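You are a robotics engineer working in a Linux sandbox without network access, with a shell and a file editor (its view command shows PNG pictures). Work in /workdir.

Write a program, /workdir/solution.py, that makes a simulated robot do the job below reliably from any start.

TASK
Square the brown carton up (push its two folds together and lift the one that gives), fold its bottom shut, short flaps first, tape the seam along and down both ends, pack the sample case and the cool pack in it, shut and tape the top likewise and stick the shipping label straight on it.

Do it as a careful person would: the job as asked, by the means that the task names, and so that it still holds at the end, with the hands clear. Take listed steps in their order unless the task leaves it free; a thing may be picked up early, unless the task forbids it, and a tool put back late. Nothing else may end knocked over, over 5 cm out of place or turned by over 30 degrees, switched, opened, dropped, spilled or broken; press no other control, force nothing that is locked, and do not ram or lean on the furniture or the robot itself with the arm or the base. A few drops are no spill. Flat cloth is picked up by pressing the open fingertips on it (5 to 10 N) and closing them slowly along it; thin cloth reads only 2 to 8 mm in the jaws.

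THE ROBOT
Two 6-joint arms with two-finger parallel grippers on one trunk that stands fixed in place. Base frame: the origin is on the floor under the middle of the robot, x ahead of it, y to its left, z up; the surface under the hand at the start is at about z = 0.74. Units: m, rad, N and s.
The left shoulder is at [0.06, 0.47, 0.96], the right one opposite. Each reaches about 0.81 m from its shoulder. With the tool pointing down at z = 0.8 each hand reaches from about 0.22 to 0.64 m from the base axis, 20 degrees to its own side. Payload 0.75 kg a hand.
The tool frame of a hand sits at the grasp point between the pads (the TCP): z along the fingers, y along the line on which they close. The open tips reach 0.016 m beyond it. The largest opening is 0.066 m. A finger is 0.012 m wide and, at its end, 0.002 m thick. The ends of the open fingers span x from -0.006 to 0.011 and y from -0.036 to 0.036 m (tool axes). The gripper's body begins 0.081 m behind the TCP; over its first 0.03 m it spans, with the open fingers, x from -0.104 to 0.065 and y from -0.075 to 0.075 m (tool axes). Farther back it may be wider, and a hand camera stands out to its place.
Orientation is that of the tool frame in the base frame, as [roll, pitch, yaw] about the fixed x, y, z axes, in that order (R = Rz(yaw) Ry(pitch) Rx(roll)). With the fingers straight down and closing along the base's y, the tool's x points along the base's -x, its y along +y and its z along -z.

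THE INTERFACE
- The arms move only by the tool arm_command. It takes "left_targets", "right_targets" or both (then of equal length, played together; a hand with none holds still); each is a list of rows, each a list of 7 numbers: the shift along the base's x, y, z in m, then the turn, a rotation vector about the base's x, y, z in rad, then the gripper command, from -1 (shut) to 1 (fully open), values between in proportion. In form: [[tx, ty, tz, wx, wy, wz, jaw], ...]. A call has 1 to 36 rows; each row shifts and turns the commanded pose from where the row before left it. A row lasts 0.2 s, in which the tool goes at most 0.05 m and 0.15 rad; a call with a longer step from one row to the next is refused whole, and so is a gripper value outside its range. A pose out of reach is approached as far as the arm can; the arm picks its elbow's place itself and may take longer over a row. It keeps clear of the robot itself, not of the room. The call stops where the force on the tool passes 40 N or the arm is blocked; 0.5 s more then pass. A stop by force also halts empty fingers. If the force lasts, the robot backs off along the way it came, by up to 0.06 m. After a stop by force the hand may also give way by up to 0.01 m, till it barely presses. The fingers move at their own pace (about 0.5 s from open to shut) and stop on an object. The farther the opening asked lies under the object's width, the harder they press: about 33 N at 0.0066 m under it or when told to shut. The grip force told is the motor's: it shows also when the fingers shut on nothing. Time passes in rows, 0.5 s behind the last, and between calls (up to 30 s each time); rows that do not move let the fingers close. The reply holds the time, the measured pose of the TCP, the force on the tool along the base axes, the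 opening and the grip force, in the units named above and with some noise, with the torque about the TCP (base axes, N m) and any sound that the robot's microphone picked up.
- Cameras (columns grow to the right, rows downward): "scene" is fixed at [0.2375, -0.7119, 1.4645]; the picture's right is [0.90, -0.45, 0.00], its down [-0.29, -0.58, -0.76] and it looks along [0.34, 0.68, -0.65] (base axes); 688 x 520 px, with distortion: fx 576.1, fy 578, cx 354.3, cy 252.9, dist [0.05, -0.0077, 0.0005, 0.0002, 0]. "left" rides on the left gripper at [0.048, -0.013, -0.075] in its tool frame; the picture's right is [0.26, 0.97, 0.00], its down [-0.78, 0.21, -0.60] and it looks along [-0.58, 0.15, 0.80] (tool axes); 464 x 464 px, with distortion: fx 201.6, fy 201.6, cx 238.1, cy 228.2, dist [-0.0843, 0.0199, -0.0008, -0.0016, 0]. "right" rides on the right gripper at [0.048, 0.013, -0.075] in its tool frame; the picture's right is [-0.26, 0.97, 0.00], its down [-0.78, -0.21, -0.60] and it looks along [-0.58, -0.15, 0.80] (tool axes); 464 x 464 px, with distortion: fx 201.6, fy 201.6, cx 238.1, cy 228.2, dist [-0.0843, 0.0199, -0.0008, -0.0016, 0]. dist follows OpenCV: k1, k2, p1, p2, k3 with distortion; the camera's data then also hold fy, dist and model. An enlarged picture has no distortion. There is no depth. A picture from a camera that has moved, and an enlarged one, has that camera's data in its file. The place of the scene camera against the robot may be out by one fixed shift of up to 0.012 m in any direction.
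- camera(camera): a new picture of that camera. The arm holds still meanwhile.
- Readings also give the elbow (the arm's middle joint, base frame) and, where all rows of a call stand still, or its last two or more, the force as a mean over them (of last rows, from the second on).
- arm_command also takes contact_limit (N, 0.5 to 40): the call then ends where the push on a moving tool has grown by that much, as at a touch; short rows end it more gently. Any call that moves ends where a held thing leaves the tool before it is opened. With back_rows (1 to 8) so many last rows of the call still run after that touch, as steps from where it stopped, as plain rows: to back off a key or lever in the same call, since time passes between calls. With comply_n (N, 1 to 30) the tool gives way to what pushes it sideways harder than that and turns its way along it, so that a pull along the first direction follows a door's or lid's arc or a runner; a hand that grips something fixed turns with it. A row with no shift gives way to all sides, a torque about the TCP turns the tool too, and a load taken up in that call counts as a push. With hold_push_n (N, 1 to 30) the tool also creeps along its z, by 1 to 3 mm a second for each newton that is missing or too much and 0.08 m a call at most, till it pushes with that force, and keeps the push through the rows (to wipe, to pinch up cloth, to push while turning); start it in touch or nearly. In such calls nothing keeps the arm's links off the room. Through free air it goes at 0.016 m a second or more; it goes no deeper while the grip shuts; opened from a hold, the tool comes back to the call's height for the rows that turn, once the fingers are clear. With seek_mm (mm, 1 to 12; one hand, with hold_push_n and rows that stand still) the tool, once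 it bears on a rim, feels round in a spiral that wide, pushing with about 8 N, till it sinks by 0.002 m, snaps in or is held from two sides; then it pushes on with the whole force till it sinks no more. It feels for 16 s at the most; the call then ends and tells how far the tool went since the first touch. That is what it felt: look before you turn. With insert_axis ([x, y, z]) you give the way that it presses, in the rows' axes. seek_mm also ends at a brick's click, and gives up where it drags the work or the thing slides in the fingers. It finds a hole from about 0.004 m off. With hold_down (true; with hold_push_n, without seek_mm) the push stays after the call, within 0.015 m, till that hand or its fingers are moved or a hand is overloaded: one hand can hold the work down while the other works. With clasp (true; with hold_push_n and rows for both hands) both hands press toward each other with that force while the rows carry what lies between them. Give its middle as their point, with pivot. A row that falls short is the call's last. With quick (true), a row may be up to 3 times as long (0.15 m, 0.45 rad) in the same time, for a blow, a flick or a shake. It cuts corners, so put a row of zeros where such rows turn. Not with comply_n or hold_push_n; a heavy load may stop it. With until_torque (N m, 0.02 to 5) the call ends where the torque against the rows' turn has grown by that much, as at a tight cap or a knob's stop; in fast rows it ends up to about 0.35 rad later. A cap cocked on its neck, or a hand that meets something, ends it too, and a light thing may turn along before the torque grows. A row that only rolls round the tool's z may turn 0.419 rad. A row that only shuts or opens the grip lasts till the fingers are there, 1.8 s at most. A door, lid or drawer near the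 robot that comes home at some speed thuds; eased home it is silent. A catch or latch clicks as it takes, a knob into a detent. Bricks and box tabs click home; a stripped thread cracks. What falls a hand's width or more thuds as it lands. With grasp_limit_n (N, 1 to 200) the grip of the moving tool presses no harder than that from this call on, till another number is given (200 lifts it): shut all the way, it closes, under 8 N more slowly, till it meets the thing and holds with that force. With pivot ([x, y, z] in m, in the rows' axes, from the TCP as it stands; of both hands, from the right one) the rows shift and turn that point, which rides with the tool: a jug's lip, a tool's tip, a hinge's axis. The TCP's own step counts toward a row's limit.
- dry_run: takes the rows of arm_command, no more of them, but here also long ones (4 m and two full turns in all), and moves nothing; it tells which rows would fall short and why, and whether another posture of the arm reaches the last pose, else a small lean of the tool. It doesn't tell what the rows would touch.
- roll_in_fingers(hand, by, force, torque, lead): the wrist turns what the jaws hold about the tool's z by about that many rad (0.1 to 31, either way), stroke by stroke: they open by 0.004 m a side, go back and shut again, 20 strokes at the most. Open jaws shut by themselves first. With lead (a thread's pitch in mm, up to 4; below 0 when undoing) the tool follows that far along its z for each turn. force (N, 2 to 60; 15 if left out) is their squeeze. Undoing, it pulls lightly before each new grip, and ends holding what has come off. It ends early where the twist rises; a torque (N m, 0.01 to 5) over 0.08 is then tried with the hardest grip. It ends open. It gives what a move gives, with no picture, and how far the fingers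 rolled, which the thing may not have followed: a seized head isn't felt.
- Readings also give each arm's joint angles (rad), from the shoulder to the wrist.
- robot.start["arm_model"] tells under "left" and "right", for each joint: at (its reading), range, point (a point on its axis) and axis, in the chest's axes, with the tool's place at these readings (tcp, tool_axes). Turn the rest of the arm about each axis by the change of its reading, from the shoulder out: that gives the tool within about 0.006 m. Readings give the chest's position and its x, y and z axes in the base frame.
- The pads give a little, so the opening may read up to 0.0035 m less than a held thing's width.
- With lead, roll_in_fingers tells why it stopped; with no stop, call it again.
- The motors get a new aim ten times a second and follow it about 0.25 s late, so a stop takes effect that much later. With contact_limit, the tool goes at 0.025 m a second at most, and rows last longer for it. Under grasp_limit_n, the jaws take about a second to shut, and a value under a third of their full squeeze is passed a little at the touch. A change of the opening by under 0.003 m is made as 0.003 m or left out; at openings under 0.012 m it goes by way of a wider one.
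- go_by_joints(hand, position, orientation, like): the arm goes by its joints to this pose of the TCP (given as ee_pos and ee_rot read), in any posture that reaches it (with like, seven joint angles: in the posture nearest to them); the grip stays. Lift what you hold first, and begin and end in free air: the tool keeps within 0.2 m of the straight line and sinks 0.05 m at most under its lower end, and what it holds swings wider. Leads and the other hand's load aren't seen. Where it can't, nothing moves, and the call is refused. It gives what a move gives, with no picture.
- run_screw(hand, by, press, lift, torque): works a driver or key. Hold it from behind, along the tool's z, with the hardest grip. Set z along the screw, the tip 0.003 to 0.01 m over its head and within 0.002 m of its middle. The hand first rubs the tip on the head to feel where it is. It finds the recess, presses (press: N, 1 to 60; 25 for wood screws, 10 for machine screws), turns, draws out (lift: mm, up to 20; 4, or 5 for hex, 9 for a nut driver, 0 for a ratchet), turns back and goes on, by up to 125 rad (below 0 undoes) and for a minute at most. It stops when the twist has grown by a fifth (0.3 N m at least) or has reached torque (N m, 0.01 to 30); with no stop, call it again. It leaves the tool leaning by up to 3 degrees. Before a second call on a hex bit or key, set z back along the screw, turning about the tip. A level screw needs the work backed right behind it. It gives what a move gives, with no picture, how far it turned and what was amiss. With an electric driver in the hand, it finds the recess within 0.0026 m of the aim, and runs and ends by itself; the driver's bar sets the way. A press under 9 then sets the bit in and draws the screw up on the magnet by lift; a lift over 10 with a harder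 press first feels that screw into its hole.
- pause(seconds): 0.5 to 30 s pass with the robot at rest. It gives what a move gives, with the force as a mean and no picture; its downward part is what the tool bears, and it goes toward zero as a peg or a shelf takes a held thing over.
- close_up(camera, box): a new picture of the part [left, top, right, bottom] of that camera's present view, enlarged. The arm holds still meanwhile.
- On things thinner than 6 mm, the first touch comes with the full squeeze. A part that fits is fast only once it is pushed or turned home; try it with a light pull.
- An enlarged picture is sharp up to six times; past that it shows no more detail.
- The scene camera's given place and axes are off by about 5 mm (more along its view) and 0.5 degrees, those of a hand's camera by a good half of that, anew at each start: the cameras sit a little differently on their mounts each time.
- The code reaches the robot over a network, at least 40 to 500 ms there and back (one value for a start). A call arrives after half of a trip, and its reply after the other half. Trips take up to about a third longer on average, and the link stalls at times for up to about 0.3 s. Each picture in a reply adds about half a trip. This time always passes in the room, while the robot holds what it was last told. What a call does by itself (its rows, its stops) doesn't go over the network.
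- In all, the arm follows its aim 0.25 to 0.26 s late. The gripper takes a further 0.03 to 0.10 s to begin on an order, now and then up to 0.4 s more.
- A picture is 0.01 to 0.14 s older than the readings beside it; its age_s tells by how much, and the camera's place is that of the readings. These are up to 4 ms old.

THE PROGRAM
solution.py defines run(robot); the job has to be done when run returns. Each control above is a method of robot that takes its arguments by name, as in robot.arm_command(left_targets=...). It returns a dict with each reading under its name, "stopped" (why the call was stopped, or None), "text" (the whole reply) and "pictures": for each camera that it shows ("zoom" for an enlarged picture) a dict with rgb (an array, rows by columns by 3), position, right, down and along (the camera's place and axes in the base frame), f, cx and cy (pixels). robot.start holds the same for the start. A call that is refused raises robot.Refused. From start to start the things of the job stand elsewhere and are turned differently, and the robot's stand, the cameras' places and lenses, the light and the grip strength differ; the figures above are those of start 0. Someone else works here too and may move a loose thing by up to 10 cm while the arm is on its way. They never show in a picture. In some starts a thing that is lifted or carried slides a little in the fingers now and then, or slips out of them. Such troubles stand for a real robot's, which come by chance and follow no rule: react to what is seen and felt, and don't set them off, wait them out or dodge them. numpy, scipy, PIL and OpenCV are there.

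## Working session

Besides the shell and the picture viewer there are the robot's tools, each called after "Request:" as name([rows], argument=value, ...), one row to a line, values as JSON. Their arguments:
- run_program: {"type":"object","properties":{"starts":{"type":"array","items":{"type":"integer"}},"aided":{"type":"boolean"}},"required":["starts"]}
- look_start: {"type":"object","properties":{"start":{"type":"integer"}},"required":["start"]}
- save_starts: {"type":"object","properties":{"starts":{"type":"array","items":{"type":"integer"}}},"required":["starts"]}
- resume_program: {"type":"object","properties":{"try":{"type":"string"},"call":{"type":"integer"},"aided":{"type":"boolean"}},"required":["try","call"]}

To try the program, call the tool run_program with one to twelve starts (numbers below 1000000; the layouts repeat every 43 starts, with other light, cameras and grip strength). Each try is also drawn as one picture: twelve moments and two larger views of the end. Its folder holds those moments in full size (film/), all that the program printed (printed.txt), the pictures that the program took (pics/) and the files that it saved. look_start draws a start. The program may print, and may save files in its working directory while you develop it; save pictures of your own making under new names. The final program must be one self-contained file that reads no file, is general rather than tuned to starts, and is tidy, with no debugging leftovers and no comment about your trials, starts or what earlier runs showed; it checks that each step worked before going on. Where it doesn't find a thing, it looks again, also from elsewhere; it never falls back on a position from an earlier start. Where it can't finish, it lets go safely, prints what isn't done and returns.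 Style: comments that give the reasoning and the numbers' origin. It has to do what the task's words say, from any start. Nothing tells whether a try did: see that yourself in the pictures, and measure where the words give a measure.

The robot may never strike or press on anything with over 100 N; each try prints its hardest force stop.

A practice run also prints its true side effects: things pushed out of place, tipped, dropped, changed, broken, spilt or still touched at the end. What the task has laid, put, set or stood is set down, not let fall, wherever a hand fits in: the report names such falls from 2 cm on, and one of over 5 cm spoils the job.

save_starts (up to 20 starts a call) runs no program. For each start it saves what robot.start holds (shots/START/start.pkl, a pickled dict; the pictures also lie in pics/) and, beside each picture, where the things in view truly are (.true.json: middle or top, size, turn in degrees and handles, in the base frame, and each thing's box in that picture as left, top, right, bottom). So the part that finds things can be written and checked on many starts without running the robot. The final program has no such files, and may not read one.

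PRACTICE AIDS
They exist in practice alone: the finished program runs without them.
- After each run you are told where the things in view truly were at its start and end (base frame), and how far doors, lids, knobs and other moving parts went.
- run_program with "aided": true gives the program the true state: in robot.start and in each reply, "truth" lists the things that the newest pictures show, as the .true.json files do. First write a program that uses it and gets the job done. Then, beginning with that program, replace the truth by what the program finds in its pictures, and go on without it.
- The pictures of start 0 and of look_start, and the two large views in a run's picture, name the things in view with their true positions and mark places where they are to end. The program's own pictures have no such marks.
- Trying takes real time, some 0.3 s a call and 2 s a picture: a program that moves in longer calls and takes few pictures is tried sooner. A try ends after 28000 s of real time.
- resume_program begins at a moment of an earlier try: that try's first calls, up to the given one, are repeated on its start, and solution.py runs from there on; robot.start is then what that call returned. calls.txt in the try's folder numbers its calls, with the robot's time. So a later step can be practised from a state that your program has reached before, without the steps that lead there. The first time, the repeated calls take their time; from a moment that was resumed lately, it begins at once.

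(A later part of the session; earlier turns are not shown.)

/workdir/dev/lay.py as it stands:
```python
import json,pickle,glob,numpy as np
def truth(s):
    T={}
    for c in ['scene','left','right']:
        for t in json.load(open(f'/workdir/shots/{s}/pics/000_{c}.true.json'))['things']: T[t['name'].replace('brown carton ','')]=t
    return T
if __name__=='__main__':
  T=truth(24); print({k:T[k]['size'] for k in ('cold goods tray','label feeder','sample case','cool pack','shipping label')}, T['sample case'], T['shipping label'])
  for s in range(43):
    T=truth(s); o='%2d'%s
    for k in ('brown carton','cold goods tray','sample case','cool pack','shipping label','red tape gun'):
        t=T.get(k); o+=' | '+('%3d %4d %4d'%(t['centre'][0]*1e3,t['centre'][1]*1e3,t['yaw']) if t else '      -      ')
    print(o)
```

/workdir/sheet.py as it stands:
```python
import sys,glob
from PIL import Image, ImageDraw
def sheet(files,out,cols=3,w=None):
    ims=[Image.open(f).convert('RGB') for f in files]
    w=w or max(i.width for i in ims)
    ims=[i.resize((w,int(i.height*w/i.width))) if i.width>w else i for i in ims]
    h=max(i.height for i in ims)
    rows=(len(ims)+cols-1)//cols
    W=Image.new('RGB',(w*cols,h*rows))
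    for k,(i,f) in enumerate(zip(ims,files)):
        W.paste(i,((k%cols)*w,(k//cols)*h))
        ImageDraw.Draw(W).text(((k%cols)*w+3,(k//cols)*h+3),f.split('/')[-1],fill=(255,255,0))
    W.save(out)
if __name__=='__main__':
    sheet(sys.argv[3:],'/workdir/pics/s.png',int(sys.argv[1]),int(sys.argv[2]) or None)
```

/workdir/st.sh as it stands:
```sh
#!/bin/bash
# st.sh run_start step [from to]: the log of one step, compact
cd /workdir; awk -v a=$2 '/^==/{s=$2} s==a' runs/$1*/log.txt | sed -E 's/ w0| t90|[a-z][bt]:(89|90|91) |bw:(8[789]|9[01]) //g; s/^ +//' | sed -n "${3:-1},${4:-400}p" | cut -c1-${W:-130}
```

```bash
cd /workdir && cat src/50_carton.py
```

```text
# ---------------------------------------------------------------- opening, turning and shifting the carton

# Where the carton is closed and taped, its seam pointing at the robot: farther off the gun does not reach the far
# wall, nearer by it has no room between the near wall and the trunk.
BENCH = placed(0.385, -0.135, TABLE, rad(-2))
# There, but turned so that each hand can come straight at one of its ends.
ASKEW = placed(0.375, -0.13, TABLE, rad(-75))
# The crease about which the right wall rises, in the axes of the flat carton.
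HINGE = V(0.1, 0, 0.004)
# Where the flat carton is pressed on to drag it: in its middle, and 3 cm inside its right end.
FLAT_MIDDLE, FLAT_END = WIDTH / 2, 0.22
# How the carton is opened: its corner angle, the left hand's push, the right one's toward it and along the wall (N).
OPENING = ((2, 6, 8, 0), (10, 13, 15, 0), (22, 11, 13, 0), (40, 4, 5, 2), (48, 2, 2, 4), (80, 2, 2, 4), (92, 3, 2, 7))


def left_stop(roll, x, z, corner, force=0):
    """The shut left fingers as a stop at the left fold, in the axes of the flat carton. They lean out of the way
    of the wall as that rises, and push a little downward so as not to ride over the fold."""
    tilt = np.interp(corner, (40, 80, 92), (20, 40, 50))
    return tip_at(V(x, 0, z), rx(rad(roll)) @ lean(tilt, 0, -1), SHUT, force * V(1, 0, -0.2))


def claw_at(x, z, push=ZERO):
    """The outer finger of the open right hand at the right fold. It leans, as the fold opens only under an edge."""
    R = lean(22, 180) @ rz(-SQUARE)
    return tip_at(V(x, 0, z) - 0.033 * R[:, 1] * np.sign(R[0, 1]), R, OPEN, push)


def lifting(hinge, corner, slide=0, squeeze=0, down=0, beyond=0):
    """The claw on the arc of the right fold: it pushes toward the left fold, and along the wall to stay hooked in."""
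    wall = V(np.cos(rad(corner)), 0, np.sin(rad(corner)))
    x, _, z = hinge + slide * X + (WIDTH + beyond) * wall
    return claw_at(x, z, -squeeze * unit(LENGTH * X + WIDTH * wall) - down * wall)


def squaring_ways(slide, corner):
    """The ways that each hand may take if the carton slides this far to make room for the left one."""
    stops = ((-0.12, 0.09, corner), (-0.118, 0.002, corner), (slide - 0.115, 0.016, 92), (slide - 0.13, 0.05, 90), (slide - 0.17, 0.12, 86))
    outside = lifting(HINGE + 0.02 * X, corner)
    return dict(left={roll: [left_stop(roll, *stop) for stop in stops] for roll in (0, -16, 16)},
                right={0: [outside.but(shift=0.08 * Z), outside.but(shift=-0.007 * Z), lifting(HINGE, max(corner, 40)),
                           lifting(HINGE, 92, slide), lifting(HINGE, 134, slide)]})


def turning_path(start, end, corners, lift):
    """Poses from one stance to another; in between, the corners keep so far off the table, and clear of the trunk."""
    between = [start.toward(end, f) for f in np.linspace(0, 1, 7)]
    return [start] + [pose.but(shift=V(max(0, TRUNK_FRONT - x), 0, TABLE + lift - z))
                      for pose in between for x, _, z in [(pose @ corners).min(0)]] + [end]


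class CartonWork(Cell):
    claw_height = 0.0005        # how much higher than planned the claw first meets the right fold

    def take_stock(self):
        """After a mishap, see from several sides which state the carton is in."""
        carton, views, fits = self.carton, [self.view(name) for name in CAMERAS], []
        for h in HANDS:
            if not self.arm[h].held:
                views += filter(None, [self.view_from_elsewhere(h, carton.pose.p, 0.35)])
                self.rest(h)
        for state in carton.variants():
            carton.state = state
            fits.append((self.measure(carton, views), carton.state))
        # A later variant has more freedom, so it has to fit clearly better.
        best = max(share for share, _ in fits)
        carton.state = next(state for share, state in fits if share >= best - 0.03)
        if best:
            carton.former = []

    def clearance(self, spots):
        """How far the carton would be from the other things at these spots; what is lower than 15 mm does not count."""
        outline = np.vstack([corners for _, corners in self.carton.shape(self.carton.x)])
        low, high = [f(self.carton.spot.inv() @ outline, 0) for f in (np.min, np.max)]
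        rim = V(*[(x, y, 0.015) for x in np.linspace(low[0], high[0], 7) for y in np.linspace(low[1], high[1], 7)])
        return self.gaps([(spot @ rim, np.zeros(len(rim))) for spot in spots], [self.carton]).min()

    def squaring_room(self, spot):
        """The margin that the hands have for squaring the carton at a spot, and the slide that gives it."""
        if self.gaps([(spot @ V((-0.118, 0, 0.015), (-0.13, 0, 0.015)), np.zeros(2))], [self.carton])[0] < 0.005:
            return -1, 0        # the left fingertips would not get down to the table
        return max(((min(max(self.rate(h, [spot @ pose for pose in way], [self.carton])[0] for way in ways.values())
                         for h, ways in squaring_ways(slide, deg(self.carton.x[3])).items()), slide) for slide in (0.08, 0.11, 0.04, 0)),
                   key=lambda t: min(t[0], 0.12))

    def lay_out(self):
        """Turn and drag the flat carton to where both hands have room to work on it, unless it lies there."""
        for _ in range(5):
            here = self.carton.spot
            best = (self.squaring_room(here)[0] + 0.04, here, here)
            turns = [placed(*here.p, yaw) for yaw in rad((-95, -85, -75)) if abs(yaw - here.yaw) > rad(7)]
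            turns = [turned for turned in turns if any(self.rate('right', [here @ pose for pose in way], [self.carton])[0] > 0
                                                       for way in self.dragging_ways(turned, FLAT_END).values())]
            routes = [(turned, placed(x, here.p[1] + dy, TABLE, turned.yaw)) for turned in [here] + turns
                      for x in np.arange(max(0.33, self.edge + 0.05), 0.44, 0.02) for dy in np.arange(-0.06, 0.07, 0.02)]
            for turned, spot in sorted(routes, key=lambda route: 3 * apart(here, route[0]) + apart(*route)):
                if best[0] < 0.13 and self.clearance(dense([here, turned, spot])[1:]) > min(0.005, self.clearance([here]) - 0.002):
                    best = max(best, (self.squaring_room(spot)[0] - 0.02 * (turned is not here), turned, spot), key=lambda t: t[0])
            _, turned, spot = best
            if spot is here:
                return
            self.drag(*((spot, FLAT_MIDDLE) if turned is here else (turned, FLAT_END)))

    def dragging_ways(self, spot, x):
        """The ways, in the carton's axes, on which the right hand may press it flat at x and take it to a spot."""
        here, corner = self.carton.spot, self.carton.x[3]
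        risen = WIDTH * V(np.cos(corner) - 1, 0, np.sin(corner))
        bearing = deg(np.arctan2(*(here @ (x * X) - self.arm['right'].shoulder)[1::-1]) - here.yaw)
        presses = [tip_at(V(x, y, 0.012), lean(tilt, bearing, -1), OPEN) for y in (0, -0.04) for tilt in (10, 25, 35)]
        return dict(enumerate([press.but(shift=risen + 0.085 * Z), press, here.inv() @ spot @ press] for press in presses))

    def drag(self, spot, x):
        """The fingertips grip card better than the table does, so it follows them: straight if they press on its
        middle, and round its middle if they press on its end."""
        carton, ways = self.carton, self.dragging_ways(spot, x)
        above, press, _ = ways[self.approach(carton, lambda: carton.spot, right=ways)['right']]
        self.settle(dict(right=carton.spot @ above.but(shift=-0.06 * Z)))
        self.confirm(carton)
        self.settle(dict(right=carton.spot @ press.but(shift=0.015 * Z)))
        press = press.but(shift=self.feel(dict(right=carton.spot @ press))['right'] * Z)
        self.bear(dict(right=[carton.spot.toward(spot, f) @ press.but(push=-12 * Z) for f in (0, 0.15, 0.4, 0.7, 1, 1)]), 7, jam=0.04)
        self.move(dict(right=[spot @ press, spot @ above]))
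        carton.put(spot)
        carton.expect(corner=(min(deg(carton.x[3]), 40), deg(carton.x[3]) / 3))
        self.find(carton)

    def square(self):
        """Push the two folds together and lift the right one, then fold it well over so that it springs back square."""
        carton = self.carton
        if carton.x[3] > rad(80):
            return
        if carton.x[3] < rad(12) or self.squaring_room(carton.spot)[0] < 0:
            self.lay_out()
        room, slide = self.squaring_room(carton.spot)
        if room < TIGHT:
            raise Trouble('there is no room to square the carton')
        roll = self.approach(carton, lambda: carton.spot, **squaring_ways(slide, deg(carton.x[3])))['left']
        spot, start, stop_at = carton.spot, max(2, deg(carton.x[3])), partial(left_stop, roll)
        outside = lifting(HINGE + 0.02 * X, start)

        def go(step, **ways):
            self.move({h: [spot @ pose for pose in way] for h, way in ways.items()}, step=step)

        def off(h, pose):
            return spot.inv() @ (self.read(h) @ (TIP * Z)) - pose @ (TIP * Z)

        def tips():
            return off('left', stop_at(0, 0, start)), off('right', claw_at(0, 0))

        def meet_fold(height):
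            """Nudge the carton against the left hand. More than a touch would bend the arm off the fold's height."""
            self.settle(dict(left=spot @ stop_at(-0.118, low, start), right=spot @ outside.but(shift=(height + 0.005) * Z)), step=0.008)
            rise = 0
            for x in (0.015, 0.008, 0.002, -0.002, -0.005, -0.008, -0.011, -0.014, -0.017):
                pose = lifting(HINGE + V(x, 0, height), start)
                go(0.005, right=[pose.but(shift=rise * Z)])
                lag = off('right', pose)
                rise -= 0.7 * lag[2]
                if x < 0 and lag[0] - tips()[0][0] - 0.118 > 0.0045:
                    return True
            return False

        def open_to(corners):
            ways = dict(left=[], right=[])
            for corner in corners:
                push, squeeze, down = [np.interp(max(corner, 2 * start - 4), *np.transpose(OPENING)[[0, k]]) for k in (1, 2, 3)]
                moved = slide * np.interp(corner, (max(40, start), 84), (0, 1))
                ways['left'].append(stop_at(x + moved, low + np.interp(corner, (40, 48, 80, 92), (0, 0.006, 0.01, 0.014)), corner, push))
                ways['right'].append(lifting(hinge, corner, moved, squeeze, down))
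            go(0.005 if corners[-1] < 30 else 0.01, **ways)

        # The folds are only 7 mm thick, so the hands feel for the table.
        self.settle(dict(left=spot @ stop_at(-0.118, 0.02, start), right=spot @ outside.but(shift=0.012 * Z)))
        self.confirm(carton)
        felt = self.feel(dict(left=spot @ stop_at(-0.118, 0, start), **dict(right=spot @ claw_at(0.265, 0)) if start < 6 else {}))
        low, height = felt['left'] + 0.0005, felt.get('right', 0) + self.claw_height
        if max(abs(low), abs(height)) > 0.008:
            raise Trouble('the fingers did not come down on the table beside the carton')
        # Met above its hinge while the left one is met below, the right fold is the one that gives.
        for _ in range(5):
            go(0.008, left=[stop_at(-0.118, low + 0.008, start)], right=[outside.but(shift=(height + 0.012) * Z)])
            self.trim(*HANDS)
            if not meet_fold(height):
                height -= 0.003
                continue
            left, right = tips()
            x, hinge = left[0], V(right[0] - WIDTH * np.cos(rad(start)), 0, HINGE[2] + height)
            open_to([start, min(start + 8, 86), min(start + 20, 90)])
            # The folds come 6 mm closer as it opens, and more if it stood open; far more means that a tip has slid over.
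            closer = norm(left - right) - norm(np.subtract(*tips()))
            if closer > 0.018 + 0.03 * np.sin(rad(start)):
                self.claw_height -= 0.001
                raise Trouble('a fingertip has slid over its fold')
            if closer > 0.0035:
                break
            open_to([start])
            height += 0.002
        else:
            raise Trouble('neither fold gives')
        open_to([corner for corner in (40, 48, 56, 64, 72, 80, 86, 92) if corner > min(start + 20, 90)])
        # Once the left hand is gone, only the claw's weight on the upright wall keeps the carton from sliding away.
        hinge = hinge + off('right', lifting(hinge, 92, slide))[2] * Z
        go(0.005, right=[lifting(hinge, 94, slide, 2, 9)])
        go(0.015, left=squaring_ways(slide, start)['left'][roll][-2:] + [stop_at(slide - 0.22, 0.24, 60)],
           right=[lifting(hinge, corner, slide, 1, 8) for corner in (98, 103)])
        go(0.01, right=[lifting(hinge, corner, slide, 1, 5) for corner in (110, 118, 126, 134)])
        self.pause(8)       # the creases set with time
        go(0.01, right=[lifting(hinge, corner, slide, beyond=beyond) for corner, beyond in (
            (126, 0.002), (116, 0.003), (106, 0.004), (96, 0.006), (86, 0.012), (76, 0.03), (72, 0.08))])
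        carton.put(spot.but(shift=spot.R @ X * (slide - 0.007)))
        carton.expect(corner=(90, 20))
        if not self.look(carton) or abs(carton.x[3] - SQUARE) > rad(10):
            raise Trouble('the carton has not opened up square')

    def clasp(self, stance, spots, wall, lift=0.015):
        """Clasp the carton between the shut fingertips of both hands and take it into a stance, at most a quarter turn
        away, at the first of the spots that leaves the hands room. wall is the one that faces left."""
        carton = self.carton
        (box, half), = carton.bounds()
        corners = carton.pose.inv() @ box @ block(ZERO, half)
        outward = dict(left=OUTWARD[wall], right=-OUTWARD[wall])

        def path(spot):
            return turning_path(carton.pose, carton.frame(np.r_[spot.p[:2], spot.yaw, carton.x[3:]], stance), corners, lift)

        def clasps(h, spot):
            # The fingers point at the wall's middle and, half way through the turn, downward.
            n, poses = outward[h], path(spot)
            down = frame(n, x=-poses[len(poses) // 2].R[2])[:, 0]
            # The open tube is held off its middle, so that the squeeze works against its springing flat.
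            aside = -0.01 * Z if wall == LEFT else 0.006 * n[0] * Y
            for slant, swing, side in product((35, 25, 45), (0, -15, 15, -30, 30), (-1, 1)):
                toward = rot(n * rad(swing)) @ down
                R = frame(toward * np.sin(rad(slant)) - n * np.cos(rad(slant)), x=side * toward)
                if slant < 40 or side < 0:
                    yield tip_at(n * (REACH[wall] + BOARD / 2) + aside - leading_corner(R, n), R)

        def way(h, clasp, spot):
            clear, poses = clasp.but(shift=0.03 * outward[h]), path(spot)
            return [(poses[0] @ clear).but(shift=0.06 * Z), poses[0] @ clear] + [pose @ clasp for pose in poses[::2]] + [poses[-1] @ clear]

        best = (-np.inf, None, None)
        for spot in spots:
            if self.clearance([spot]) > min(0, self.clearance([carton.spot]) - 0.002):
                rated = {h: max(((self.rate(h, way(h, c, spot), [carton])[0], c) for c in clasps(h, spot)), key=lambda t: min(t[0], 0.15))
                         for h in HANDS}
                best = max(best, (min(room for room, _ in rated.values()), spot, rated), key=lambda t: t[0])
                if best[0] > 0.1:
                    break
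        _, spot, rated = best
        if not rated:
            raise Trouble('there is no room to turn the carton')
        clasp = {h: rated[h][1] for h in HANDS}
        self.approach(carton, lambda: carton.pose, **{h: {0: [carton.pose.inv() @ p for p in way(h, clasp[h], spot)]} for h in HANDS})
        poses = path(spot)
        self.settle({h: [poses[0] @ clasp[h].but(shift=gap * outward[h]) for gap in (0.03, 0.015)] for h in HANDS})
        self.confirm(carton)
        poses, carton.former = path(spot), [carton.state]
        carton.put(spot)
        carton.expect(stance)
        # 6 N hold the carton against turning between the tips; more would shear it.
        pressed = {h: clasp[h].but(push=-6 * outward[h]) for h in HANDS}
        self.move({h: poses[0] @ pressed[h] for h in HANDS}, step=0.005)
        self.move({h: [pose @ pressed[h] for pose in poses[1:]] for h in HANDS}, step=0.012, turn=0.07)
        self.move({h: [poses[-1] @ clasp[h].but(shift=gap * outward[h]) for gap in (0, 0.03)] for h in HANDS}, step=0.01)
        self.rest(*HANDS)
        if not self.look(carton):
            raise Trouble('the carton has not come along')
        carton.former = []

    def bottom_up(self):
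        carton = self.carton
        if carton.stance == 'tube':
            self.square()
            here = placed(*carton.pose.p[:2], TABLE, carton.x[2])
            carton.expect(corner=(deg(carton.x[3]), 10), upper=(0, 2), lower=(0, 2))
            spots = [ASKEW, here] + [here.toward(placed(0.37, y, TABLE, rad(-85)), 0.7) for y in (here.p[1], -0.13)]
            self.clasp('legs', [self.on_table(spot) for spot in spots], NEAR)

    def tip(self, stance):
        """One of the two quarter turns, toward the robot, that bring the taped bottom down."""
        carton = self.carton
        if carton.stance != stance:
            self.clasp(stance, [placed(0.39, y, TABLE, 0) for y in (-0.13, -0.11, -0.15, -0.09, -0.17, -0.07, -0.19, -0.05)], LEFT)
        if stance == 'over':
            carton.expect('upright', upper=(0, 3), lower=(90, 0.5))

    def shift(self, flap, spots, lift):
        """Take the carton through some spots by one of its standing flaps."""
        carton, n = self.carton, OUTWARD[flap]
        pinches = {(tilt, side): Pose(n * REACH[flap] + 0.04 * Z, rot(n * rad(tilt)) @ frame(-Z, y=side * n), jaw_for(0.035))
                   for tilt in (0, 20, -20) for side in (1, -1)}

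        def path():
            return [spot.but(shift=(carton.rim.p[2] - TABLE + lift) * Z) for spot in dense([carton.spot] + spots, 2)]

        pinch = pinches[self.approach(carton, lambda: carton.rim, right={
            choice: [pinch.but(shift=0.07 * Z), pinch] + [carton.rim.inv() @ pose @ pinch for pose in path()[::2]]
            for choice, pinch in pinches.items()})['right']]
        self.ease('right', carton.rim @ pinch)
        self.grip('right', SHUT, 20)
        if self.width('right') < 0.001:
            raise Trouble('the flap is not between the fingers')
        self.move(dict(right=[pose @ pinch.but(jaw=SHUT) for pose in path()]), step=0.012, turn=0.08)
        carton.put(spots[-1])
        self.settle(dict(right=carton.rim @ pinch.but(jaw=SHUT)), step=0.01)
        self.grip('right', pinch.jaw)
        self.move(dict(right=carton.rim @ pinch.but(shift=0.08 * Z)))
        self.rest('right')
        self.find(carton)

    def bring(self, goal, within=0.012, degrees=4):
        """On its legs the carton is lifted by a long flap and turned where it has room; upright it is slid by a short one.
        Folded flaps give no hold, so then it is clasped. Its place matters less sideways, and less with each try."""
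        carton = self.carton
        for slack in (1, 1.2, 1.5, 2, 2):
            if norm((carton.x[:2] - goal.p[:2]) * (1, 0.7)) < slack * within and abs(carton.x[2] - goal.yaw) < slack * rad(degrees):
                return
            if carton.upper[NEAR if carton.stance == 'upright' else RIGHT] > 15:
                self.clasp(carton.stance, [goal], LEFT, 0.015 * (carton.stance == 'legs'))
            elif carton.stance == 'upright':
                self.shift(NEAR, [goal], 0)
            elif abs(carton.x[2] - goal.yaw) < rad(20):
                self.shift(RIGHT, [goal], 0.015)
            else:
                turns = [[placed(*goal.p + dy * Y, a) for a in (carton.x[2], goal.yaw)] for dy in (0, 0.03, -0.03, 0.06, -0.06)]
                self.shift(RIGHT, max(turns, key=lambda spots: self.clearance(dense(spots, 6))) + [goal], 0.02)
        raise Trouble('the carton does not stay in its place')
```

```bash
cd /workdir && cat src/35_things.py; ls runs/110_start3103; python3 dev/fin.py 2>&1 | tail -3; cat dev/fin.py
```

```text
# ---------------------------------------------------------------- the things
# Sizes in m, measured in pictures of them.

BOARD = 0.0036
LENGTH, WIDTH, HEIGHT = 0.21, 0.145, 0.101      # the carton's inside
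FLAP, SLIT = 0.073, 0.0035
NEAR, FAR, LEFT, RIGHT = range(4)               # its walls and flaps, with x along the seam and z out of the upper end
OUTWARD = (-X, X, Y, -Y)
REACH = (V(LENGTH, LENGTH, WIDTH, WIDTH) + BOARD) / 2       # from its middle to the middle of each wall
SQUARE = np.pi / 2
CUBE = V(*[(x, y, z) for x in (-1, 1) for y in (-1, 1) for z in (-1, 1)])


def block(middle, half, axes=np.eye(3)):
    return middle + (CUBE * half) @ axes


def drum(u, v, radius, low, high):
    a = np.arange(24) * np.pi / 12
    return np.vstack([np.column_stack([u + radius * np.cos(a), v + radius * np.sin(a), np.full(24, w)]) for w in (low, high)])


def fingers(tool, width):
    """The last 25 mm of both fingers."""
    sections = ((TIP, (-0.0012, 0.0088), 0.002), (TIP - 0.025, (-0.006, 0.0147), 0.0094))
    return [('black', tool @ V(*[(x, s * (width / 2 + y), z) for z, xs, thick in sections for x in xs for y in (0, thick)]))
            for s in (1, -1)]


class Thing:
    """A rigid thing that lies on the table. x holds its place and yaw, and for some things more."""
    level = TABLE           # the height of its frame
    turns = rad(np.arange(-180, 180, 20))       # the turns from its last yaw that a search tries
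    loose = V(0.02, 0.02, 0.15)         # how far x may have changed since it was last seen
    solids, boxes = [], []              # in its own axes: what it looks like, and what the hands must keep out of
    least_share = 0.6       # of its outline that has to be met
    thickness = 0           # between the fingers

    def __init__(self, name):
        self.name, self.x, self.seen = name, np.zeros(len(self.loose)), False

    def frame(self, x):
        return placed(x[0], x[1], self.level, x[2])

    @property
    def pose(self):
        return self.frame(self.x)

    def put(self, pose):
        self.x = np.r_[pose.p[:2], pose.yaw, self.x[3:]]

    def shape(self, x):
        return self.shape_at(self.frame(x))

    def shape_at(self, pose):
        return [(colour, pose @ corners) for colour, corners in self.solids]

    def bounds(self):
        return [(self.pose @ Pose(V(*middle), np.eye(3)), V(*half)) for middle, half in self.boxes]


class Item(Thing):
    """A box with rounded edges; x also holds the height of what it lies on."""
    turns = rad(np.arange(-80, 90, 20))
    loose = V(0.02, 0.02, 0.15, 0.002)

    def __init__(self, name, colour, size, radius):
        super().__init__(name)
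        self.half, self.thickness = V(*size) / 2, size[1]
        self.x[3] = TABLE + 0.004
        bulges = ((1, 0, 0), (0, 1, 0), (0, 0, 1), (1, 1, 0), (1, 0, 1), (0, 1, 1))
        self.solids = [(colour, np.vstack([CUBE * (self.half - 0.0006 - radius + radius * unit(d)) for d in bulges]))]
        self.boxes = [(ZERO, self.half)]

    def frame(self, x):
        return placed(x[0], x[1], x[3] + self.half[2], x[2])


class Gun(Thing):
    """Axes: x from the handle to the roller, y to the blade's side, z along the roller."""
    level = TABLE + 0.029
    roller = V(0.1415, -0.0505, 0)
    least_share, thickness = 0.74, 0.022
    solids = [('red', np.vstack([block(V(-0.0885, -0.017, 0), (0.0635, *half)) for half in ((0.009, 0.0135), (0.011, 0.0115))])),
              ('red', drum(0.037, 0.009, 0.0355, 0.0235, 0.0245)), ('roll', drum(0.037, 0.009, 0.053, -0.024, 0.0245))]
    boxes = [((-0.089, -0.017, -0.006), (0.065, 0.012, 0.023)), ((0.027, 0.009, 0), (0.063, 0.054, 0.029)),
             ((0.115, -0.04, 0), (0.04, 0.024, 0.029))]


class Label(Thing):
    """x runs from the bar code to the blue heading. In a hand that end droops."""
    solids = [('blue', block(V(0.0485, 0, 0), (0.0095, 0.0385, 1e-4))), ('white', block(V(-0.009, 0, 0), (0.048, 0.0385, 1e-4)))]
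    boxes = [((0, 0, -0.015), (0.057, 0.038, 0.02))]
    least_share = 0.5


class FedLabel(Label):
    """Still on its feeder, which the bar code's end overhangs."""
    level = TABLE + 0.0746
    boxes = [((0.026, 0, -0.0375), (0.06, 0.06, 0.0375)), (ZERO, (0.057, 0.038, 0.001))]


class Carton(Thing):
    """x also holds the angle between a long and a short wall, and how far the upper and the lower flaps are folded in.
    It lies as a 'tube' on a long wall, stands on the 'legs' of its open flaps, lies on an 'end' or stands 'upright';
    that is the same as turned 'over', but for which end counts as the upper one."""
    turns = rad(np.arange(-75, 76, 15))
    loose = np.r_[0.02, 0.02, 0.15, rad(0.3), np.full(8, rad(0.2))]
    least_share = 0.7

    def __init__(self, name):
        super().__init__(name)
        self.stance, self.x[2:4] = 'tube', (-SQUARE, rad(2))
        self.former = []        # while it is being turned: the state that it may fall back into

    @property
    def state(self):
        return self.stance, self.x, self.loose

    @state.setter
    def state(self, state):
        self.stance, self.x, self.loose = state

    def variants(self):
        """The states that a step which went wrong may have left."""
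        states = self.former + [self.state]
        if self.stance == 'tube':
            changes = [dict(corner=(corner, 20)) for corner in (2, 40, 85)]
        elif self.stance == 'end' or self.former:
            changes = []
        else:
            short = np.maximum(self.upper[:LEFT], 75)
            changes = [dict(upper=(upper, 20)) for upper in (self.upper, (*short, *self.upper[LEFT:]), (*short, 45, 45))]
        for change in changes:
            self.expect(**change)
            states.append(self.state)
        return states

    def expect(self, stance=None, corner=None, upper=None, lower=None):
        """Angles are given in degrees, as what is expected and by how much that may be off."""
        self.stance, self.x, self.loose = stance or self.stance, self.x.copy(), self.loose.copy()
        for part, angles in ((slice(3, 4), corner), (slice(4, 8), upper), (slice(8, 12), lower)):
            if angles is not None:
                self.x[part], self.loose[part] = rad(angles[0]), rad(angles[1])

    def frame(self, x, stance=None):
        spot, stance = placed(x[0], x[1], TABLE, x[2]), stance or self.stance
        if stance == 'tube':       # here x and y are the middle of the lower wall, and the bottom end faces the robot
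            return spot @ Pose(V(WIDTH / 2 * np.cos(x[3]), 0, BOARD + WIDTH / 2 * np.sin(x[3])), rx(SQUARE))
        if stance == 'end':
            return spot @ Pose((LENGTH / 2 + BOARD) * Z, ry(-SQUARE))
        if stance == 'over':
            return spot @ Pose((HEIGHT + BOARD) / 2 * Z, ry(np.pi))
        return spot.but(shift=(HEIGHT / 2 + (FLAP if stance == 'legs' else BOARD / 2)) * Z)

    @property
    def spot(self):
        return placed(self.x[0], self.x[1], TABLE, self.x[2])

    @property
    def rim(self):
        """The middle between the hinges of the upper long flaps."""
        return self.pose.but(shift=HEIGHT / 2 * Z)

    @property
    def upper(self):
        return deg(self.x[4:8])

    def panels(self, x):
        across = V(np.cos(x[3]), np.sin(x[3]), 0)
        walls = [(s * LENGTH / 2 * X, across, WIDTH, s * np.cross(across, Z), HEIGHT / 2 - BOARD) for s in (-1, 1)]
        walls += [(s * WIDTH / 2 * across, X, LENGTH, s * Y, HEIGHT / 2) for s in (1, -1)]
        for (middle, along, length, out, half), *angles in zip(walls, x[4:8], x[8:12]):
            middle = middle + out * BOARD / 2
            yield middle, V(length / 2, BOARD / 2, half), V(along, out, Z)
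            for end, a in zip((Z, -Z), angles):
                way, face = end * np.cos(a) - out * np.sin(a), out * np.cos(a) + end * np.sin(a)
                yield middle + end * half + way * FLAP / 2, V(length / 2 - SLIT, BOARD / 2, FLAP / 2), V(along, face, way)

    def shape(self, x):
        K = self.frame(x)
        return [('card', K @ block(*panel)) for panel in self.panels(x)]

    def bounds(self):
        corners = np.vstack([block(*panel) for panel in self.panels(self.x)])
        low, high = corners.min(0), corners.max(0)
        return [(self.pose @ Pose((low + high) / 2, np.eye(3)), (high - low) / 2)]


calls.txt
film
film.png
hist.pkl
log.txt
looks.pkl
pics
printed.txt
solution.py
states.pkl
    a=sys.argv; F=pics(a[1])[int(a[2]):int(a[3]) or None]; save([cut(f,w=int(a[5]) if len(a)>5 else 260) for f in F],int(a[4]) if len(a)>4 else 6)
                       ~^^^
IndexError: list index out of range
"""fin.py RUN first last [cols w]: crops round the carton (on the bench) of a run's pictures; indices count pictures, negative from the end"""
import sys,glob,json,numpy as np,cv2
from PIL import Image
def pics(r): return sorted(glob.glob(glob.glob('/workdir/runs/'+r+'*')[0]+'/pics/*.png'),key=lambda f:int(f.split('/')[-1].split('_')[0]))
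def cut(f,p=(.386,-.135,.80),half=.16,w=260):
    c=json.load(open(f[:-4]+'.json')); im=np.array(Image.open(f).convert('RGB'))
    d=np.array(p)-c['position']; z=d@c['along']
    if z<.05: return None
    u=c['cx']+c['f']*(d@c['right'])/z; v=c['cy']+c['f']*(d@c['down'])/z; h=min(232,int(half*c['f']/z))
    if not(-20<u<im.shape[1]+20 and -20<v<im.shape[0]+20): return None
    t=cv2.resize(cv2.getRectSubPix(im,(2*h,2*h),(float(u),float(v))),(w,w),interpolation=cv2.INTER_CUBIC)
    cv2.putText(t,f.split('/')[-3][-4:]+' '+f.split('/')[-1][:-4],(3,12),0,.42,(255,255,0),1,cv2.LINE_AA); return t
def save(T,cols):
    T=[t for t in T if t is not None]
    while len(T)%cols: T.append(T[0]*0)
    Image.fromarray(np.vstack([np.hstack(T[i:i+cols]) for i in range(0,len(T),cols)])).save('/workdir/pics/s.png')
if __name__=='__main__':
    a=sys.argv; F=pics(a[1])[int(a[2]):int(a[3]) or None]; save([cut(f,w=int(a[5]) if len(a)>5 else 260) for f in F],int(a[4]) if len(a)>4 else 6)
```

```bash
cd /workdir && ls runs/110_start3103/pics | grep -E '^(34[5-9]|35|36|37|38)' | grep png | tr '\n' ' '; W=200 ./st.sh 110_start3103 7; W=200 ./st.sh 110_start3103 6
```

```text
352_scene.png 353_left.png 354_right.png 357_right.png 363_right.png 367_right.png 368_scene.png 369_zoom.png 370_scene.png 371_left.png 374_right.png 377_right.png 382_scene.png 383_left.png 384_right.png 386_left.png 389_right.png == 7 see that the bottom's tape goes down both ends (call 337, t 503, real 732)
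[339] saw carton sl 0.88/134 [390 -132] -2 [88 90 90 90 90] e[-1 0 -1] -0.2 | bt:2 lb:92 
[342] END F taped
[345] END N taped
== 6 lay the tape gun aside (call 321, t 482, real 707)
[322] held 0.82/108 d[0 -1 -1] [-2 -1 6] est[-160 -2 76] s25 true[-160 -6 76] s26 o-2/-1 T0.24 w23
[325] held 1.00/107 d[-1 0 1] [0 1 0] est[246 -331 -116] s50 true[244 -331 -115] s50 o-6/-7 T0.22 w23
[331] held 0.99/115 d[-2 0 1] [2 2 -6] est[244 -278 -146] s88 true[240 -280 -147] s88 o27/27 T0.04 w22
[336] saw tape gun rs 0.95/214 [470 -441] 19 e[-2 0 0] -0.5
```

```bash
cd /workdir && R=runs/110_start3103; ls $R/pics | grep png | sort -n | sed -n '108,150p' | tr '\n' ' '; echo; sed -n '346,382p' $R/calls.txt | cut -c1-90; cat dev/lib.py | head -70
```

```text
386_left.png 389_right.png 391_scene.png 394_scene.png 395_left.png 396_right.png 398_scene.png 399_left.png 400_right.png 411_scene.png 412_left.png 413_right.png 414_scene.png 415_scene.png 416_left.png 417_right.png 419_left.png 422_right.png 426_scene.png 427_left.png 428_right.png 430_left.png 434_right.png 436_scene.png 438_left.png 441_right.png 443_scene.png 445_left.png 447_scene.png 449_left.png 451_scene.png 453_left.png 455_scene.png 457_left.png 459_scene.png 461_right.png 463_scene.png 465_right.png 467_scene.png 468_scene.png 469_scene.png 470_left.png 471_right.png 
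346 528.5 s arm_command
347 536.0 s arm_command
348 542.1 s arm_command
349 542.3 s camera
350 542.5 s camera
351 542.7 s camera
352 547.2 s arm_command
353 547.3 s camera
354 552.5 s arm_command
355 555.3 s arm_command
356 555.4 s camera
357 563.0 s arm_command
358 563.1 s camera
359 569.6 s arm_command
360 575.7 s arm_command
361 575.8 s camera
362 576.0 s camera
363 576.2 s camera
364 578.0 s arm_command
365 578.1 s camera
366 578.3 s camera
367 578.5 s camera
368 581.8 s arm_command
369 588.1 s arm_command
370 589.8 s arm_command
371 591.8 s arm_command
372 593.2 s go_by_joints
373 599.8 s arm_command
374 601.3 s go_by_joints
375 604.7 s arm_command
376 611.3 s arm_command
377 611.4 s camera
378 611.7 s camera
379 611.9 s camera
380 613.5 s camera
381 613.7 s camera
382 613.9 s camera
import pickle,sys,glob,json,time
from PIL import Image
for f in sorted(glob.glob('/workdir/src/[1-8]*.py')): exec(open(f).read())
np.set_printoptions(precision=2, suppress=True, linewidth=200)
sys.path.insert(0,'/workdir/dev')
from lay import truth
def states(run):
    S=pickle.load(open(f'/workdir/runs/{run}/states.pkl','rb')); return {k:pickle.loads(v) for k,v in S.items()}
def P_(v): return Pose(*v[1:])
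def raw(rep,h): return Pose(rep[h+'_ee_pos'], Rotation.from_euler('xyz', rep[h+'_ee_rot']).as_matrix())
def load(f):
    c=json.load(open(f[:-4]+'.json')); c={k:(np.array(v) if isinstance(v,list) else v) for k,v in c.items()}
    c['rgb']=np.array(Image.open(f).convert('RGB')); return c
def shot(s): return pickle.load(open(f'/workdir/shots/{s}/start.pkl','rb'))
ST=shot(0)
TOLD={h:raw(ST,h).inv()@given_pose(ST['pictures'][h]) for h in HANDS}
def optics_of(st):
    arms={h:Arm(h) for h in HANDS}
    for h,a in arms.items(): a.q=np.delete(st[h+'_joint angles'],2); a.goal=raw(st,h).but(jaw=1)
    O=Optics(arms,{h:raw(st,h).inv()@given_pose(st['pictures'][h]) for h in HANDS})
    for n,p in st['pictures'].items(): View(O,n,p)
    return O
def run_views(run,O=None):
    """all pictures of a run: (call number, View, reply before)"""
    S=states(run); H=pickle.load(open(f'/workdir/runs/{run}/hist.pkl','rb')); n0=max(S)-len(H)
    if O is None: O=optics_of({**S[0]['reply'],'pictures':{n:load(f'/workdir/runs/{run}/pics/000_{n}.png') for n in ('scene','left','right')}})
    F=[f for f in sorted(glob.glob(f'/workdir/runs/{run}/pics/*.png')) if '/000_' not in f]; out=[]
    for i,(name,k,r) in enumerate(H):
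        if name in('camera','close_up'):
            f=F.pop(0); st=S[n0+i]
            for h in HANDS: O.eye[h].arm.q=np.delete(st['reply'][h+'_joint angles'],2)
            w=View(O,k['camera'],load(f)); w.n=n0+i+1; w.T=S[n0+i+1]['T']; w.file=f; w.reply=st['reply']; out.append(w)
    return O,out
def overlay(view,solids,k=1,crop=False,reach=3):
    im=cv2.resize((view.rgb*175).clip(0,255).astype(np.uint8),None,fx=k,fy=k)
    col,w,uv,out=view.outline(solids)
    for c in set(col):
        m=col==c; off,j=view.edges(c,uv[m],out[m],reach)
        for p,o,jj in zip(uv[m],off,j):
            cv2.circle(im,tuple((((p+.5)*k-.5)*8).astype(int).tolist()),9,(0,255,0) if abs(o)<2.5 else (255,0,255) if jj else (80,80,255),-1,cv2.LINE_AA,3)
    if crop and len(uv):
        c=(uv.min(0)+uv.max(0))/2*k; h=(uv.max(0)-uv.min(0)).max()*k*.6+8; im=cv2.getRectSubPix(im,(int(2*h),int(2*h)),tuple(map(float,c)))
    return im
def sheet(ims,cols=4,w=400,labels=None):
    T=[]
    for i,im in enumerate(ims):
        f=w/max(im.shape[:2]); t=np.zeros((w,w,3),np.uint8); r=cv2.resize(im,None,fx=f,fy=f,interpolation=cv2.INTER_AREA)[:w,:w]; t[:r.shape[0],:r.shape[1]]=r
        if labels: cv2.putText(t,str(labels[i]),(3,14),0,.5,(255,255,0),1,cv2.LINE_AA)
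        T.append(t)
    while len(T)%cols: T.append(T[0]*0)
    Image.fromarray(np.vstack([np.hstack(T[i:i+cols]) for i in range(0,len(T),cols)])).save('/workdir/pics/s.png')
PAL=dict(dim=(70,70,70),black=(0,0,0),card=(190,140,70),roll=(255,255,0),orange=(255,100,0),red=(200,0,0),blue=(0,100,255),white=(255,255,255))
def classes(view):
    im=np.full(view.rgb.shape,160,np.uint8)
    for k,c in PAL.items(): im[view.masks[k]>0]=c
    return im
def calibrated(s,pin=True):
    O,W=run_views(f'069_start{s}'); t=W[-1].T['brown carton']; g=V(*t['centre'][:2],rad(t['yaw']),rad(2))
    for h in HANDS:
        o=np.median([Fit(lambda v:fingers(w.carrier@Pose(v,np.eye(3)),.066),ZERO,[.003]*3,[w],(12,8,5,3,3),True).x for w in W if w.eye.name==h],0); O.eye[h].mount=O.eye[h].told.but(shift=-o)
    O.learn(Fit(tube,g,[1e-3,1e-3,.005,1e-4],W[:1]+W[3:],(30,30,20,12,8,5,3,3)))
    for w in W: w.place()
    return O,W
def crop(w,p,half,im=None):
    uv,d=w.project(np.asarray(p)[None]); h=half*w.f[0]/d[0]
    return cv2.resize(cv2.getRectSubPix((w.rgb*175).clip(0,255).astype(np.uint8) if im is None else im,(int(2*h),int(2*h)),tuple(map(float,uv[0]))),(400,400),interpolation=cv2.INTER_CUBIC)
import types
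def register():
    m=sys.modules.setdefault('sol',types.ModuleType('sol'))
    for k,v in list(globals().items()):
```

```bash
cd /workdir && R=runs/110_start3103/pics; python3 sheet.py 3 520 $R/370_scene.png $R/382_scene.png $R/398_scene.png $R/411_scene.png $R/412_left.png $R/413_right.png
```

```text
(no output)
```

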